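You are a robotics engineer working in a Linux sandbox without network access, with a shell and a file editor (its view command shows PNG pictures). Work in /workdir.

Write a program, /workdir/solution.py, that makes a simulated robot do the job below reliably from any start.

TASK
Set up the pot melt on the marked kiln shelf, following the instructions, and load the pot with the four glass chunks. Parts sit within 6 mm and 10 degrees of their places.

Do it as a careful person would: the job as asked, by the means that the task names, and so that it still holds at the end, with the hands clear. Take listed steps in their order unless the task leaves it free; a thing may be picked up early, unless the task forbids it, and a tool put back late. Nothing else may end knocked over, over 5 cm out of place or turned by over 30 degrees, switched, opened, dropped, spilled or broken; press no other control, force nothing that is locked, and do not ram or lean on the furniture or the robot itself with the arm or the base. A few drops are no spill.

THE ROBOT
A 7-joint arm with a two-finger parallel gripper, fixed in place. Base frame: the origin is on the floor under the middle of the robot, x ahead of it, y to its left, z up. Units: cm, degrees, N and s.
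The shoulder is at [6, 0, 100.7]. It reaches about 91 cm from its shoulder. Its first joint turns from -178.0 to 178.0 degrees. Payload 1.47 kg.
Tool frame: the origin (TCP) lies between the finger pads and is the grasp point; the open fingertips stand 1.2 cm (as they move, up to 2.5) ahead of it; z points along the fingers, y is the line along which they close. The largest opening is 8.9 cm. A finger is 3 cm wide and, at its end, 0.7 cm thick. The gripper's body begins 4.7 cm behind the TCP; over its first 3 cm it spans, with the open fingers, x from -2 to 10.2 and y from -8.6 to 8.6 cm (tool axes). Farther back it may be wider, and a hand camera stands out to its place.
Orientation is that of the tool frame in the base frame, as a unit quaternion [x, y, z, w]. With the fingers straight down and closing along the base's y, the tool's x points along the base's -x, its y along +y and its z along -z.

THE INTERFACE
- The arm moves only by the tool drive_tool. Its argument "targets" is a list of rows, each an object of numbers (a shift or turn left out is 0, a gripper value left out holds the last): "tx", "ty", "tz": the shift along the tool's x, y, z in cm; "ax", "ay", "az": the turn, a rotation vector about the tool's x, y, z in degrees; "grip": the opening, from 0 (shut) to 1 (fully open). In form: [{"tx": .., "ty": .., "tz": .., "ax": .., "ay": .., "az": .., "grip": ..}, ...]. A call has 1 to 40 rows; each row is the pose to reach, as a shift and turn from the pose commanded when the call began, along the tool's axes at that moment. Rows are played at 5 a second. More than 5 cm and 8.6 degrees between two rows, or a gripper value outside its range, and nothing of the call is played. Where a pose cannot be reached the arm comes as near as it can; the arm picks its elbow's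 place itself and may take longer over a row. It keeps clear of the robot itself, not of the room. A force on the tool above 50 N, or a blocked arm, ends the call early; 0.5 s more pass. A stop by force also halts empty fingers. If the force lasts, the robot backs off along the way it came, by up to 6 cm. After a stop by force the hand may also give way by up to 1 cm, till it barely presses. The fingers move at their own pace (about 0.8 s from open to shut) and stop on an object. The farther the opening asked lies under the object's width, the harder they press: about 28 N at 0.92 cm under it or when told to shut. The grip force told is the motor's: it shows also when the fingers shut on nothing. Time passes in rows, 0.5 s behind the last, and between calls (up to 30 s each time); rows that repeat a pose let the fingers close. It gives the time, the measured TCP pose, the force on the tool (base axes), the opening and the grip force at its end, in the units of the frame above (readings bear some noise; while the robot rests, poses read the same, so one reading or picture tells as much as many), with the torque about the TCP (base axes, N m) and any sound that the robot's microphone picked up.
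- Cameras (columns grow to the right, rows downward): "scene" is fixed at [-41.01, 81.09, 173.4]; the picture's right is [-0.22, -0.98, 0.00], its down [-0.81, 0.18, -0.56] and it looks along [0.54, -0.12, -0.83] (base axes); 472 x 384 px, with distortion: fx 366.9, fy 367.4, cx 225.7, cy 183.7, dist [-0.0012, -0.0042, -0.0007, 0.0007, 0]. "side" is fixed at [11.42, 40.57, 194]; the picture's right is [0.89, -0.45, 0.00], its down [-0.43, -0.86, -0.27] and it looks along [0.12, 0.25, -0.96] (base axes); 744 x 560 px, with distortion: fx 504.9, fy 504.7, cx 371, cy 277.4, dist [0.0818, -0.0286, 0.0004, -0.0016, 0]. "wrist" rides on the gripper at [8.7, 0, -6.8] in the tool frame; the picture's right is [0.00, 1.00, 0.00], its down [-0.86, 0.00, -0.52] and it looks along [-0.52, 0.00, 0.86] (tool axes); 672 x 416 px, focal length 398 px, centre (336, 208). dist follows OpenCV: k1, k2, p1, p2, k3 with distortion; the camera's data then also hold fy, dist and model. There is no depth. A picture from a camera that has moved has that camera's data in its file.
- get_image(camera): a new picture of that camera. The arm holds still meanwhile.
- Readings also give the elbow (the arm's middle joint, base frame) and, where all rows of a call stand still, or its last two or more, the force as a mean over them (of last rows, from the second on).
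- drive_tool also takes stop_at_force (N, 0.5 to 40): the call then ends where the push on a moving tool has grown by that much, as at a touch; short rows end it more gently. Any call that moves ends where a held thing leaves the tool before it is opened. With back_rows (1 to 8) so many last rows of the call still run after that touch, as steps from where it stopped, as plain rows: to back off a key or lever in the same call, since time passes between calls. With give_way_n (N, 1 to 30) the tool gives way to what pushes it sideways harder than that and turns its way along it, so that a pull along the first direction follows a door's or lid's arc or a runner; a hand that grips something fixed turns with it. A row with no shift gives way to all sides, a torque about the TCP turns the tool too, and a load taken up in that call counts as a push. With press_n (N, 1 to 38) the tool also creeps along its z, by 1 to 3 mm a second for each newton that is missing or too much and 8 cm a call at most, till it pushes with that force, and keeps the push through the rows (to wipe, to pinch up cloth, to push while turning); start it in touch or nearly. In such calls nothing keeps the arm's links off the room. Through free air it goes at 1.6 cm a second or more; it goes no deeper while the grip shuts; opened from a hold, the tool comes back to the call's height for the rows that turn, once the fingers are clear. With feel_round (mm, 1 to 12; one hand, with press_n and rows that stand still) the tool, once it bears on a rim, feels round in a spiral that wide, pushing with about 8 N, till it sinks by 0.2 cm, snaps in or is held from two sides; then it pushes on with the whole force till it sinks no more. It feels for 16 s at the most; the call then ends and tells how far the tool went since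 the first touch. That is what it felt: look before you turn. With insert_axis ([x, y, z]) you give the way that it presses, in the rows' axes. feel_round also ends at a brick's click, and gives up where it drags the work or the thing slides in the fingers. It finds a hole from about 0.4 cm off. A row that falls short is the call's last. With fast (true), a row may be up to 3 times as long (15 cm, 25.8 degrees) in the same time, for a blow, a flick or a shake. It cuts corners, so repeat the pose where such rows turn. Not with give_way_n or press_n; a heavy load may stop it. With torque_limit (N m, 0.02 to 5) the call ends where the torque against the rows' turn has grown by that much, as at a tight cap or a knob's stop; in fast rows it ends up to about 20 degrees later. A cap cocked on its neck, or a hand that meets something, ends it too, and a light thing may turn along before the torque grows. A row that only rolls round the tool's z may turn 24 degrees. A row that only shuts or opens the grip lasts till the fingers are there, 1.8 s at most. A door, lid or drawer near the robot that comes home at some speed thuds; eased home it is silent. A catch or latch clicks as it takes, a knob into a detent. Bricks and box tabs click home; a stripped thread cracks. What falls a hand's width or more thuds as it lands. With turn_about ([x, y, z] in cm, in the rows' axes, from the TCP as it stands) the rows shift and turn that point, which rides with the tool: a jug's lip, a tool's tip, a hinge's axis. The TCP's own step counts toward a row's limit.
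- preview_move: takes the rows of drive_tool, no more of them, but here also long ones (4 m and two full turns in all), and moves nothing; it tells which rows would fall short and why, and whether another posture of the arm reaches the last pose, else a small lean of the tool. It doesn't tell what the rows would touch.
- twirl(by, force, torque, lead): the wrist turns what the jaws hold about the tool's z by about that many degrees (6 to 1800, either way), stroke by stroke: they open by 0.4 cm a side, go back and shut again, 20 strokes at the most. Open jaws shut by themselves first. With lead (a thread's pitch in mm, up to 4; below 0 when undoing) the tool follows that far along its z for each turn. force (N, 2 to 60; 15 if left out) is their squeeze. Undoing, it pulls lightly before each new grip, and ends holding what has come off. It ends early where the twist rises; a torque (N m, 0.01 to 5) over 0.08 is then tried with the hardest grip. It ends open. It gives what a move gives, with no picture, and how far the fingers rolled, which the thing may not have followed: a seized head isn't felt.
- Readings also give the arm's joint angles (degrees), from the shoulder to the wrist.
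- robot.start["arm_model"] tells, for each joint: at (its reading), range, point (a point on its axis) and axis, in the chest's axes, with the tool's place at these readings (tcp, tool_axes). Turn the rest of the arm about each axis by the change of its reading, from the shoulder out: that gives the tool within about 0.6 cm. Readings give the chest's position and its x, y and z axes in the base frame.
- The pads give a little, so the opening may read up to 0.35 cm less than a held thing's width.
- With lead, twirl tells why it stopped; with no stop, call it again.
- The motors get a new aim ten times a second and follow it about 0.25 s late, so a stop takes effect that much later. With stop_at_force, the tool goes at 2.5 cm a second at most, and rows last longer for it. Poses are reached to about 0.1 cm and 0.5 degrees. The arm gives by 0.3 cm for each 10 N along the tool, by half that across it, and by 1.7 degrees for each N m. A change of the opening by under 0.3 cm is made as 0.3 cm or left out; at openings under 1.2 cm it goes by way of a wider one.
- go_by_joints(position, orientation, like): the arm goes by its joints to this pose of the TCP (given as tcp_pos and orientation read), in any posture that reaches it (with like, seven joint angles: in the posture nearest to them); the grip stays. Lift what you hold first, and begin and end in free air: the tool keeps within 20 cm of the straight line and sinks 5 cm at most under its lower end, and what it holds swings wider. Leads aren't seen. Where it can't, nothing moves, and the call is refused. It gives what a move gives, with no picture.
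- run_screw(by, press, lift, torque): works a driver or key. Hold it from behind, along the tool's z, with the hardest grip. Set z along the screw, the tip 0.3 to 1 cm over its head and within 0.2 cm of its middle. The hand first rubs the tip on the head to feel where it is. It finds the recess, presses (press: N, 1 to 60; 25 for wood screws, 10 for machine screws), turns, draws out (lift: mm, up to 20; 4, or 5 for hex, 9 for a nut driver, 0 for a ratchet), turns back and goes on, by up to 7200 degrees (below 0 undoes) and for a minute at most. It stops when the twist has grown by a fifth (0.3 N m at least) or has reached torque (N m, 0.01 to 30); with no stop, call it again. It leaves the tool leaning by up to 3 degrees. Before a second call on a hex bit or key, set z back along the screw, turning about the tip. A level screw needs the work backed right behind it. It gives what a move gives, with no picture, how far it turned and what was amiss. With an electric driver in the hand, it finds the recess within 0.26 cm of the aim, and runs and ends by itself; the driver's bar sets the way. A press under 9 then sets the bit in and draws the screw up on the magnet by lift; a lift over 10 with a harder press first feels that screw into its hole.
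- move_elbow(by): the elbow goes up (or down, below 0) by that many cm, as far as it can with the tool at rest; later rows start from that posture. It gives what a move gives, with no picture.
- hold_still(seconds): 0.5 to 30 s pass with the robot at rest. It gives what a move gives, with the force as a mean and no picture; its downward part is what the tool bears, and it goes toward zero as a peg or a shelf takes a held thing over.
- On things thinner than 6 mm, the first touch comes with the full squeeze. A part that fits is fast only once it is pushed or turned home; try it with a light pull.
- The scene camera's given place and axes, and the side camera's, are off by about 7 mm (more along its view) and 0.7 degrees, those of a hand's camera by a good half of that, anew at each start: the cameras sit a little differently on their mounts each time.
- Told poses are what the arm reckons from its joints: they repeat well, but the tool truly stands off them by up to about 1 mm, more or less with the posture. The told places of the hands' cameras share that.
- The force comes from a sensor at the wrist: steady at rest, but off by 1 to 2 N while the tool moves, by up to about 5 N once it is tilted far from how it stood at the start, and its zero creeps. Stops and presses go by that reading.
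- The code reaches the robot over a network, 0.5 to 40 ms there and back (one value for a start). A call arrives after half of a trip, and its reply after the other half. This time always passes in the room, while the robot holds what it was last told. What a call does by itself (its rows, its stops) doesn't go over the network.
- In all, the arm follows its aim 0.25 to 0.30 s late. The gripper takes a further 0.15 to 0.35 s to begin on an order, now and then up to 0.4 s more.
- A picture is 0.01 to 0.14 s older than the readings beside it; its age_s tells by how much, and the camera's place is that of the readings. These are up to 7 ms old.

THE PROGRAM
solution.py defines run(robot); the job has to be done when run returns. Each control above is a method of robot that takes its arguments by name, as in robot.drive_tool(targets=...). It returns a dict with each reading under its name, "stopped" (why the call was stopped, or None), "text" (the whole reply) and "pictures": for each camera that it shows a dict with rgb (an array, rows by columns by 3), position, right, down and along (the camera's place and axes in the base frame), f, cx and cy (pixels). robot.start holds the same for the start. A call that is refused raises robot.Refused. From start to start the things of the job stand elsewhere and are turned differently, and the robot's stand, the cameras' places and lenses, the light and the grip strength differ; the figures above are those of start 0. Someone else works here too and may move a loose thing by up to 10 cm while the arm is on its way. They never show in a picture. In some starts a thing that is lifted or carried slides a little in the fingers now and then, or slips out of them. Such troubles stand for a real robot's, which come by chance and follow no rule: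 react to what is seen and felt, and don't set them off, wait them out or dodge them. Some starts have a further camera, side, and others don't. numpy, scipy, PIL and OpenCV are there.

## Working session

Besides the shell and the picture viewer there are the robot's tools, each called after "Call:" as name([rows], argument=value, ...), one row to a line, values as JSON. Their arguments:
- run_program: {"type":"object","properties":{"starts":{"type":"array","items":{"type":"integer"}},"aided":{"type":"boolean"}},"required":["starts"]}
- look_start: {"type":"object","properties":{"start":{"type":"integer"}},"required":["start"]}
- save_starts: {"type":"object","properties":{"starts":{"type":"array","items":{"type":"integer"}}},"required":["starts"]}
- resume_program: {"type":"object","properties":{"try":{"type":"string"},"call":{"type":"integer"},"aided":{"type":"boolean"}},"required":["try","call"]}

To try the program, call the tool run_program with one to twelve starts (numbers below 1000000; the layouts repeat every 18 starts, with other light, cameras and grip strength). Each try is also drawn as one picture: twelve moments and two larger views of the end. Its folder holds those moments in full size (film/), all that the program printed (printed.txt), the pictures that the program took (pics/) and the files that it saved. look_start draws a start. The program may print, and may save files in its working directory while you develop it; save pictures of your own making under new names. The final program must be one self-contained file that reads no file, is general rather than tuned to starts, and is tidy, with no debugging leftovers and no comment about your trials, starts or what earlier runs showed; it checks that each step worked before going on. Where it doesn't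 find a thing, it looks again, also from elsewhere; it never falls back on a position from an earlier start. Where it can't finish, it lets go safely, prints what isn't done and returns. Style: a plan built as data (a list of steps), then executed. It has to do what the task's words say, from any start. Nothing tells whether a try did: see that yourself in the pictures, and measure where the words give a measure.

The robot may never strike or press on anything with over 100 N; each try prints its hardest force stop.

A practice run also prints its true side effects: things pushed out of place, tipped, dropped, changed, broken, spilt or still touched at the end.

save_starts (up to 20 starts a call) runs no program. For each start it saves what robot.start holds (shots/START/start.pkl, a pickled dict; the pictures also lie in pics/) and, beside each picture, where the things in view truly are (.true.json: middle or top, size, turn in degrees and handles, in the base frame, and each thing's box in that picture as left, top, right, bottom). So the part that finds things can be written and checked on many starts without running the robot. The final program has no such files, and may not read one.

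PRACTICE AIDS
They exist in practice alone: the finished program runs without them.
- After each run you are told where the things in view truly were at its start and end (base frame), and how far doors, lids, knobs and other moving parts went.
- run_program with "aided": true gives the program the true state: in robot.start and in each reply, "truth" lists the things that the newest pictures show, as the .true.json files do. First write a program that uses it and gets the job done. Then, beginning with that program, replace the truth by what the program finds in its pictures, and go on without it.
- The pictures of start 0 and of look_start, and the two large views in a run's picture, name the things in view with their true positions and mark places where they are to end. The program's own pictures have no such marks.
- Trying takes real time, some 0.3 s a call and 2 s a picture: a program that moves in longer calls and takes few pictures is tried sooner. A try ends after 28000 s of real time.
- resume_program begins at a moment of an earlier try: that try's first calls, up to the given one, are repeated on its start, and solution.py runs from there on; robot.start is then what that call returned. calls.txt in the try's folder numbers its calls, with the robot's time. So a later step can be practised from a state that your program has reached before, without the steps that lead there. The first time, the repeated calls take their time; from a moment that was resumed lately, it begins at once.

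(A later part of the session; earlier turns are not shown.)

```bash
cd /workdir && sed -n 420,900p /tmp/solution_v21.py
```

```text
        """The shape's edge samples that are in sight, but for those seen nearly end on."""
        points = apply(frame, shape.edges[:, :3])
        rays = points - self.camera[:3, 3]
        end_on = np.abs((rays * (shape.edges[:, 3:] @ frame[:3, :3].T)).sum(1)) > 0.96 * norm(rays, axis=1)
        return shape.edges[self.shows(points, [(shape, frame), *bodies]) & ~end_on]

    def outline(self, seen_as, edges):
        """Pixels and unit normals of the edges of a shape with that pose in the camera's frame."""
        points = apply(seen_as, edges[:, :3])
        pixels = self.pixels(points)
        along = self.pixels(points + 0.05 * edges[:, 3:] @ seen_as[:3, :3].T) - pixels
        return pixels, along[:, ::-1] * (-1, 1) / (norm(along, axis=1, keepdims=True) + 1e-9)

    def field(self, sigma):
        """The direction of the picture's edges as cosine and sine of the doubled angle."""
        if sigma not in self._fields:
            light = blur(self.signal[..., 0], 2)[..., None] + 20
            dx, dy = (cv2.Sobel(self.signal, cv2.CV_32F, *d, scale=1 / 8) / light for d in ((1, 0), (0, 1)))
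            xx, yy, xy = (blur(p.sum(2), sigma) for p in (dx * dx, dy * dy, dx * dy))
            self._fields[sigma] = np.dstack([xx - yy, 2 * xy]) / (xx + yy + 0.0005 / sigma)[..., None]
        return self._fields[sigma]

    def tint(self, kind):
        """How well each pixel's colour fits that kind of part, from 0 to 1."""
        if kind not in self._tints:
            red, yellow = cv2.split(self.colour - self.optics.bench_colour)
            fit = (within(red, kind.redness, 0.05) * within(yellow, kind.yellowness, 0.05)
                   * within(yellow - red, kind.sallowness, 0.025))
            if kind.glare:
                fit = closed(fit * (blur(fit, 1.5) > 0.4), kind.glare)
            if kind.darkness:
                light = blur(self.signal[..., 0], 1) + 10
                fit *= within(light / closed(light, 81), (-1, kind.darkness), 0.2)
            self._tints[kind] = fit.astype(np.float32)
        return self._tints[kind]

    def agreement(self, shape, frame, bodies=(), shifts=np.zeros((1, 3)), sigma=1.0):
        """How well the picture's edges follow the shape at each shift, and how many were asked."""
        edges = self.edges_of(shape, frame, bodies)
        if len(edges) < 8:
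            return np.zeros(len(shifts)), 0
        nx, ny = self.outline(inv(self.camera) @ frame, edges)[1].T
        found = sample(self.field(sigma), self.project(apply(frame, edges[:, :3]) + shifts[:, None]))
        return (found[..., 0] * (nx * nx - ny * ny) + found[..., 1] * 2 * nx * ny).mean(1), len(edges)

    def evidence(self, shape, frame, bodies=(), shifts=np.zeros((1, 3))):
        """The agreement, summed over the edge samples that are in sight."""
        return np.multiply(*self.agreement(shape, frame, bodies, shifts))

    def coloured(self, kind, frame, bodies=(), shifts=np.zeros((1, 3))):
        """The share of the part that shows its colour at each shift, and the share that is in view."""
        points = apply(frame, kind.shape.inside)
        shown = self.shows(points, bodies)
        if not shown.any():
            return np.zeros(len(shifts)), 0.0
        return sample(self.tint(kind), self.project(points[shown] + shifts[:, None])).mean(1), shown.mean()

    def match(self, seen_as, edges, reach, drawn):
        """The nearest clear edge (or drawn line) across each edge sample: pixel, normal, weight."""
        pixels, normals = self.outline(seen_as, edges)
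        steps = np.arange(-reach - 2.5, reach + 2.6, 0.5)
        across = pixels[:, None] + steps[:, None] * normals[:, None]
        along = normals[:, None, ::-1] * (-1, 1)
        profile = sum(sample(self.signal, across + k * along) for k in (-1.5, 0, 1.5)) / 3
        light = profile[..., 0]
        if drawn:
            strength = (light[:, 8:] + light[:, :-8]) / 2 - light[:, 4:-4]
            strength -= 0.15 * np.abs(light[:, 8:] - light[:, :-8])
        else:
            strength = norm(profile[:, 5:-3] - profile[:, 3:-5], axis=2)
        strength /= light.mean(1, keepdims=True) + 20
        before, here, after, steps = strength[:, :-2], strength[:, 1:-1], strength[:, 2:], steps[5:-5]
        peaks = np.where((here > before) & (here >= after), np.maximum(here, 0), 0)
        best = np.arange(len(edges)), np.argmax(np.sqrt(peaks) * np.exp(-(steps / reach) ** 2), axis=1)
        bend = np.minimum(before[best] - 2 * here[best] + after[best], -1e-9)
        offset = steps[best[1]] + 0.25 * np.clip((before[best] - after[best]) / bend, -1, 1)
        weight = np.clip((peaks[best] - 0.015) / 0.05, 0, 1)
        weight *= self.framed(across[:, 4]) & self.framed(across[:, -5])
        return pixels + offset[:, None] * normals, normals, weight


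# ---------------------------------------------------------------------------------------------
# Fitting and finding
# ---------------------------------------------------------------------------------------------

def adjust(sights, poses, spread, reaches):
    """Finds the numbers x, about 0 by that spread, for which the edges lie best on the pictures.

    A sight is (view, edges, drawn), and poses(x) gives each one's pose in its camera's frame.
    """
    x, firmness = np.zeros(len(spread)), np.diag(1 / np.square(spread))
    for reach in reaches:
        matches = [view.match(seen_as, edges, reach, drawn) if len(edges) else None
                   for (view, edges, drawn), seen_as in zip(sights, poses(x))]
        if not any(matches):
            break

        def misses(values):
            return np.concatenate([((view.pixels(apply(seen_as, edges[:, :3])) - m[0]) * m[1]).sum(1)
                                   for (view, edges, _), seen_as, m in zip(sights, poses(values), matches) if m])

        trust, miss = np.concatenate([m[2] for m in matches if m]), misses(x)
        slopes = np.array([(misses(x + 1e-3 * unit) - miss) / 1e-3 for unit in np.eye(len(x))]).T
        change = np.zeros(len(x))
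        for _ in range(6):
            weighted = slopes.T * trust / (1 + ((miss + slopes @ change) / (0.3 * reach)) ** 2)
            change = -np.linalg.solve(weighted @ slopes + firmness, weighted @ miss + firmness @ x)
        x = x + change
    return x


STANDING = (1.0, 1.0, 0.002, 0.01, 0.01, 10.0)
UPRIGHT = (1.0, 1.0, 1.0, 0.01, 0.01, 10.0)
LOOSE = (1.0, 1.0, 1.0, 10.0, 10.0, 10.0)


def fit(views, shape, frame, spread=STANDING, bodies=(), axes=np.eye(4), slack=0.35):
    """The pose near this one at which the shape fits the views best.

    The spread tells how free it is to shift along and to turn about the given axes, and the
    slack how far off its edges may lie to begin with.
    """
    pivot = axes.copy()
    pivot[:3, 3] = apply(frame, shape.middle)
    local, cameras = inv(pivot) @ frame, [inv(view.camera) @ pivot for view in views]
    sights = [(view, view.edges_of(shape, frame, bodies), shape.drawn) for view in views]
    reach = max(3.0, slack * max(view.scale(pivot[:3, 3]) for view in views))
    last = 4.0 if shape is CHUNK else 2.0
    x = adjust(sights, lambda x: [camera @ pose(x[:3], x[3:]) @ local for camera in cameras],
               spread, np.round(np.geomspace(max(reach, last), last, 4) * 2) / 2)
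    return pivot @ pose(x[:3], x[3:]) @ local


def likeliest(views, kind, frame, bodies):
    """The shape, of those that such a part may show, that the views bear out best."""
    views = [view for view in views if view.framed(view.project(frame[:3, 3]))]
    if not views or not kind.outlines:
        return kind.shape
    return max(kind.outlines, key=lambda shape: sum(
        view.agreement(shape, frame, bodies, sigma=view.scale(frame[:3, 3]) // 14 + 1)[0][0] for view in views))


def locate(views, kind, frame, bodies=(), spread=STANDING):
    """Fits a part, by default one that keeps its height and tilt. A bar is also slid along till its ends fit."""
    frame = fit(views, kind.shape, frame, spread, bodies)
    if kind.outlines:
        frame = fit(views, likeliest(views, kind, frame, bodies), frame, spread, bodies, slack=0.2)
    if kind.shape is BAR:
        steps = np.arange(-4.5, 4.51, 0.1)
        shifts, scores = steps[:, None] * frame[:3, 0], -0.3 * np.abs(steps)
        for view, (shape, sign) in product(views, ((BAR_ENDS, 1), (PAST_BAR_ENDS, -1))):
            scores += sign * np.maximum(view.evidence(shape, frame, bodies, shifts), 0)
        frame = fit(views, BAR, shifted(frame, shifts[np.argmax(scores)]), spread, bodies, slack=0.15)
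    return frame


def judge(view, kind, frame, bodies=(), least=0.4):
    """How well the view bears out such a part there, from 0 to 1; None if it shows too little."""
    colour, shown = view.coloured(kind, frame, bodies)
    if shown < least:
        return None
    coarse = kind.shape is CHUNK and view.scale(frame[:3, 3]) > 14
    edges, asked = view.agreement(likeliest([view], kind, frame, bodies), frame, bodies, sigma=2.0 if coarse else 1.0)
    return float(max(edges[0], 0) * min(1.0, colour[0] / kind.showing)) if asked else None


def rate(views, kind, frame, bodies=()):
    """The mean judgement of the views that show the place, and their number."""
    scores = [s for s in (judge(view, kind, frame, bodies) for view in views) if s is not None]
    return (float(np.mean(scores)) if scores else 0.0), len(scores)


def sort_out_post(views, frame, bodies):
    """Of the four ways in which a post can fill about this space, the one that the views bear out."""
    kind, about = KINDS["post"], pose(POST.middle)
    frames = [locate(views, kind, frame @ about @ spin(angle) @ pose(turn=(flip, 0, 0)) @ inv(about), bodies, LOOSE)
              for angle, flip in product((0, 90), (0, 180))]
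    return max(frames, key=lambda f: rate(views, kind, f, bodies)[0]
               + np.mean([view.evidence(NOTCH, f, bodies) for view in views]) / 100)


def in_fingers(view, kind, last, bodies):
    """The pose of a held part, and how well it is seen. It may have sunk and swung between the pads."""
    shape = likeliest([view], kind, last, bodies)
    pads = pose(apply(view.tool, (0, 0, 1.7)), (0, 0, bearing(view.tool[:3, 1]) - 90))
    sinks = np.arange(-0.2, 2.3, 0.1)[:, None] * -UP
    guesses = []
    for swing in range(-24, 25, 4):
        frame = pads @ pose(turn=(0, swing, 0)) @ inv(pads) @ last
        scores = view.agreement(shape, frame, bodies, sinks, 2.5)[0] - 0.006 * abs(swing)
        guesses.append((scores.max(), shifted(frame, sinks[np.argmax(scores)])))
    starts = [last] + [frame for _, frame in sorted(guesses, key=lambda g: -g[0])[:2]]
    spread = (0.03, 0.01, 0.1, 0.1, 0.3, 0.1) if kind.period else (0.3, 0.1, 0.3, 2, 2, 0.01)
    frames = [fit([view], shape, frame, spread, bodies, pads, 0.2) for frame in starts]
    scores = [judge(view, kind, frame, bodies, 0.15) or 0.0 for frame in frames]
    merits = [score - 0.012 * gap(last, f)[1] - 0.06 * gap(last, f)[0] for score, f in zip(scores, frames)]
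    best = int(np.argmax(merits))
    return (last if shape is BAR else frames[best]), scores[best]


STANDS = {shape: [(0, 0, 0)] for shape in (RING, POST, BAR, POT, CHUNK, SOCKET)}
LIES = {**STANDS, POST: [(0, 0, 0), (90, 0, 0), (0, 90, 0), (180, 0, 0)]}
TIPPED = {RING: [(a, 0, 0) for a in (10, 21, 32, 44, 57)], POT: [(a, 0, 0) for a in (12, 26, 40, 54, 67, 80)],
          BAR: [(0, a, 0) for a in (6, 13, 22, 32)], CHUNK: [(30, 0, 0)],
          POST: [a * axis for a in (18, 55, 72, 108, 125) for axis in np.eye(3)[:2]]
          + [turn_of(pose(turn=(90, 0, 0)) @ spin(a)) for a in (30, 60, 120, 150)]}
ANYHOW = {shape: LIES[shape] + rests for shape, rests in TIPPED.items()}


def turns_of(kind, rest=(0, 0, 0)):
    """The turns to try for a part that is tipped by this rotation vector."""
    step = 3 if kind.shape is BAR else 10 if kind.period or norm(rest) > 30 else 20
    period = 360 if norm(rest) % 180 else kind.period or step
    return [spin(a) @ pose(turn=rest) for a in np.arange(0, period, step)]


def sweep(view, kind, middles, turns, bodies=(), keep=6):
    """Tries a part in these turns with its middle at these points, and gives the best poses with their scores."""
    shape, tried = kind.shape, []
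    if not len(middles):
        return []
    cells = np.unique(np.floor(middles[:, :2] / 6), axis=0, return_inverse=True)[1].ravel()
    for cell in np.unique(cells):
        points = middles[cells == cell]
        centre = points.mean(0)
        near = [b for b in bodies if norm(apply(b[1], b[0].middle) - centre) < b[0].radius + shape.radius + 8]
        sigma = 2.0 if view.scale(centre) < 16 else 3.5
        for turn in turns:
            frame = shifted(turn, centre - apply(turn, shape.middle))
            colour, shown = view.coloured(kind, frame, near, points - centre)
            likely = np.flatnonzero(colour > 0.6 * kind.showing)
            if shown >= 0.3 and len(likely):
                edges = view.agreement(shape, frame, near, points[likely] - centre, sigma)[0]
                scores = edges * np.minimum(colour[likely] + 0.9 - kind.showing, 1)
                best = np.argmax(scores)
                tried.append((scores[best], shifted(frame, points[likely[best]] - centre)))
    chosen = []
    for score, frame in sorted(tried, key=lambda t: -t[0]):
        if score < 0.15 or len(chosen) == keep:
            break
        if all(norm(apply(frame, shape.middle) - apply(f, shape.middle)) > 0.9
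               or norm(turn_of(inv(f) @ frame)) > 25 for _, f in chosen):
            chosen.append((score, frame))
    return chosen


def likely_middles(view, kind, z, centre=None, radius=np.inf):
    """Points at height z where the middle of such a part may be, judging by colour."""
    if centre is None:
        centre = view.on_level(view.centre[None], z)[0]
    span, step = min(radius, 45), 0.4 if view.scale(centre) < 16 else 0.25
    offsets = np.arange(-span, span + 0.01, step)
    points = box(centre[0] + offsets, centre[1] + offsets, (z,))
    points = points[norm(points[:, :2] - centre[:2], axis=1) <= radius]
    pixels = view.project(points)
    points, pixels = points[view.framed(pixels)], pixels[view.framed(pixels)]
    if kind.shape is RING or not len(points):
        return points
    tint = blur(view.tint(kind), {POT: 12, SOCKET: 8}.get(kind.shape, 1.5))
    if kind.shape is BAR:
        tint *= norm(view.field(4.0 if view.scale(centre) < 16 else 8.0), axis=2) > 0.6
    return points[sample(tint, pixels) > (0.8 if kind.shape is SOCKET else 0.5)]


def clashes(a, b, depth=0.35):
    """Whether two bodies would have to pass through each other."""
    apart = norm(apply(a[1], a[0].middle) - apply(b[1], b[0].middle))
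    if apart > a[0].radius + b[0].radius:
        return False
    if apart < (1.0 if a[0] is b[0] else 3.0 if {a[0], b[0]} == {RING, POT} else 0.0):
        return True
    return any(p[0].distance(apply(inv(p[1]) @ q[1], q[0].cloud)).min() < -depth for p, q in ((a, b), (b, a)))


def find_shelf(view, heights):
    """The shelf's pose by its drawn circle, squares and outline, or None."""
    pixels = box(np.arange(20, view.size[0] - 20, 3), np.arange(20, view.size[1] - 20, 3), (0,))[:, :2]
    centres = [view.on_level(view.centre[None] * (1, 0.7), z)[0] for z in heights]
    points = np.array([view.on_level(pixels, z + SHELF_TOP) - SHELF_TOP * UP for z in heights])
    roundness = np.array([view.agreement(CIRCLE, pose(c), shifts=p - c, sigma=2.0)[0]
                          for c, p in zip(centres, points)])
    found = []
    for _ in range(8):
        level, best = np.unravel_index(np.argmax(roundness), roundness.shape)
        roundness[:, norm(pixels - pixels[best], axis=1) < 20] = 0
        frame = fit([view], CIRCLE, pose(points[level, best]), (1, 1, 3, 0.01, 0.01, 0.01))
        frame = max((frame @ spin(a) for a in range(0, 180, 3)),
                    key=lambda f: sum(view.agreement(s, f, sigma=2.0)[0][0] for s in (MARKS, SHELF)))
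        frame = fit([view], MARKS, frame, (1, 1, 3, 0.01, 0.01, 10))
        (marks, asked), (outline, _) = view.agreement(MARKS, frame), view.agreement(SHELF, frame, sigma=2.0)
        if asked > 0.7 * len(MARKS.edges):
            found.append((min(marks[0], outline[0]), frame))
    score, frame = max(found, key=lambda f: f[0], default=(0, None))
    return frame if score > 0.5 else None


def calibrate(views, shelf, optics):
    """Finds the camera's true mount from the shelf's marks and the fingers; gives the shelf's pose."""
    sights = [(view, view.edges_of(MARKS, shelf), True) for view in views]
    sights += [(view, hand(view.opening).edges, False) for view in views]
    for reaches in ((22, 16, 10, 6), (6, 4, 3, 2)):
        def state(x):
            return shelf @ pose(x[:3], (0, 0, x[3])), optics.mount @ pose(x[4:7], x[7:])

        def poses(x):
            frame, mount = state(x)
            return [inv(view.told @ mount) @ frame for view in views] + [inv(CAMERA @ mount)] * len(views)

        shelf, optics.mount = state(adjust(sights, poses, [2, 2, 2, 3] + [0.5] * 3 + [0.5] * 3, reaches))
    return shelf


def learn_bench_colour(views, shelf, optics):
    around = apply(shelf, np.vstack([rectangle((-h, h), (-h, h), 0, (40, 40))[:, :3] for h in (11.5, 13)]))
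    optics.bench_colour = np.median(np.vstack([
        sample(view.colour, view.project(around))[view.shows(around)] for view in views]), axis=0)


# ---------------------------------------------------------------------------------------------
# The arm
# ---------------------------------------------------------------------------------------------

SHOULDER = np.array([6.0, 0.0, 100.7])
FLIP = pose(turn=(180, 0, 0))


class Mishap(Exception):
    """Something went wrong that another attempt may mend."""


class NoWay(Mishap):
    """No grasp was found that does what is asked."""


def pointing_down(direction, lean=0.0):
    """The tool with its camera on this side and its fingers leaning toward that side."""
    return spin(direction) @ FLIP @ pose(turn=(0, lean, 0))


def azimuth(point):
    return bearing(point - SHOULDER)


def swing_of(tool):
    """The rotation vector that takes the tool's axis from straight down to where it points."""
    axis = np.cross(-UP, tool[:3, 2])
    return axis / max(norm(axis), 1e-9) * angle_between(-UP, tool[:3, 2])


def direction_of(tool):
    """The side on which the camera would be if the tool were swung back to straight down."""
    return bearing(tool[..., :3, 0] + tool[..., :3, 2] * tool[..., 2, :1] / (1.0001 - tool[..., 2, 2:3]))


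def roll_of(tool):
    """About the angle of the last joint; 0 where the camera points away from the robot."""
    return wrap(azimuth(tool[..., :3, 3]) - direction_of(tool))


def spare_reach(tool):
    """How far the arm is from being stretched out."""
    axis = tool[..., :3, 2]
    flange = tool[..., :3, 3] - 24.7 * axis - SHOULDER
    along = (flange * axis).sum(-1)
    return 64.85 - np.hypot(along, norm(flange - along[..., None] * axis, axis=-1) - 7.6)


def way(start, goal, shares, start_roll=None):
    """Poses on a straight way, rolling round the side on which the last joint has no stop."""
    if start_roll is None:
        start_roll = roll_of(start)
    turn = wrap(azimuth(goal[:3, 3]) - azimuth(start[:3, 3])) - (roll_of(goal) - start_roll)
    first, last = (np.r_[p[:3, 3], swing_of(p)] for p in (start, goal))
    between = [first + share * (last - first) for share in shares]
    return [pose(b[:3], b[3:]) @ pointing_down(direction_of(start) + share * turn)
            for b, share in zip(between, shares)]


def viewpoint(point, distance, roll=0.0, lean=31.0):
    """A tool pose within reach from which the camera looks at the point."""
    across = heading(azimuth(point) - 90)
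    for outward in range(0, 45, 3):
        tool = pose(turn=outward * across) @ pointing_down(azimuth(point) - roll, lean)
        tool = shifted(tool, point - apply(tool @ CAMERA, distance * UP))
        if spare_reach(tool) > 2.5:
            break
    return tool


class Arm:
    """Moves the tool to poses in the base frame, and takes pictures."""

    def __init__(self, robot):
        self.robot, self.optics = robot, Optics()
        self._read(robot.start)

    def _read(self, reply):
        self.pose = pose(reply["tcp_pos"], Rotation.from_quat(reply["orientation"]).as_rotvec(degrees=True))
        self.opening, self.joints = reply["opening"], reply["joint angles"]
        return reply["stopped"]

    def _rows(self, poses):
        steps = [inv(self.pose) @ p for p in poses]
        return [dict(zip(("tx", "ty", "tz", "ax", "ay", "az"), map(float, np.r_[s[:3, 3], turn_of(s)])))
                for s in steps]

    def _way(self, goal, shares):
        roll = self.joints[6] + wrap(roll_of(self.pose) - self.joints[6])
        return way(self.pose, goal, shares, roll)

    def _extent(self, goal):
        poses = self._way(goal, np.linspace(0, 1, 5))
        return np.sum([gap(a, b) for a, b in zip(poses, poses[1:])], axis=0)

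    def move(self, goal, opening=None, pace=4.0):
        """Goes straight to the goal through free air, starting and ending gently."""
        distance, angle = self._extent(goal)
        count = int(np.ceil(np.pi / 2 * max(distance / pace, angle / 7.5, 1)))
        if count > 38 or angle > 170:
            self.move(self._way(goal, [0.5])[0], opening, pace)
            return self.move(goal, opening, pace)
        shares = (1 - np.cos(np.linspace(0, np.pi, count + 1)[1:])) / 2
        rows = self._rows(self._way(goal, shares) + [goal])
        if opening is not None:
            rows = [dict(row, grip=opening / FULL_OPENING) for row in rows]
        stopped = self._read(self.robot.drive_tool(targets=rows))
        if stopped:
            raise Mishap(f"a move was stopped: {stopped}")

    def reach(self, goal, opening=None, pace=4.0):
        """Moves, and checks that the tool got there."""
        for _ in range(2):
            self.move(goal, opening, pace)
            distance, angle = gap(self.pose, goal)
            if distance < 0.6 and angle < 2:
                return
        raise Mishap("the arm fell short of a pose")

    def settle(self, goal):
        """Takes out what the joints' friction leaves of a move."""
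        for _ in range(4):
            distance, angle = gap(self.pose, goal)
            if distance < 0.05 and angle < 0.2:
                break
            self.move(goal, pace=1.0)

    def feel(self, goal, step, force):
        """Creeps toward the goal; tells whether a touch ended the move."""
        distance, angle = self._extent(goal)
        count = int(np.clip(np.ceil(max(distance / step, angle / 4)), 1, 39))
        rows = self._rows(self._way(goal, np.linspace(0, 1, count + 1)[1:]) + [goal])
        return bool(self._read(self.robot.drive_tool(targets=rows, stop_at_force=force)))

    def lower(self, goal):
        """Goes to a pose near things, and stops if it touches one."""
        if self.feel(goal, 0.5, 6):
            raise Mishap("the way down was not free")

    def rise(self, z, pace=3.0):
        if self.pose[2, 3] < z - 0.1:
            self.move(shifted(self.pose, (z - self.pose[2, 3]) * UP), pace=pace)

    def grip(self, opening):
        self._read(self.robot.drive_tool(targets=[{"grip": opening / FULL_OPENING}] * 4))

    def can_pass(self, poses):
        """Asks the robot whether it can go through these poses, one after the other."""
        stations, start = [], self.pose
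        for goal in poses:
            stations += way(start, goal, (0.25, 0.5, 0.75, 1)) if gap(start, goal)[1] > 30 else [goal]
            start = goal
        return "would fall short" not in self.robot.preview_move(targets=self._rows(stations))

    def raise_elbow(self):
        """Brings an elbow that has swung out to the side back up; the tool must be in free air."""
        if abs(self.joints[2]) > 40:
            like = [azimuth(self.pose[:3, 3]), 0, 0, 120, 0, 40, roll_of(self.pose)]
            self._read(self.robot.go_by_joints(
                position=self.pose[:3, 3].tolist(), like=[float(a) for a in like],
                orientation=Rotation.from_matrix(self.pose[:3, :3]).as_quat().tolist()))
```

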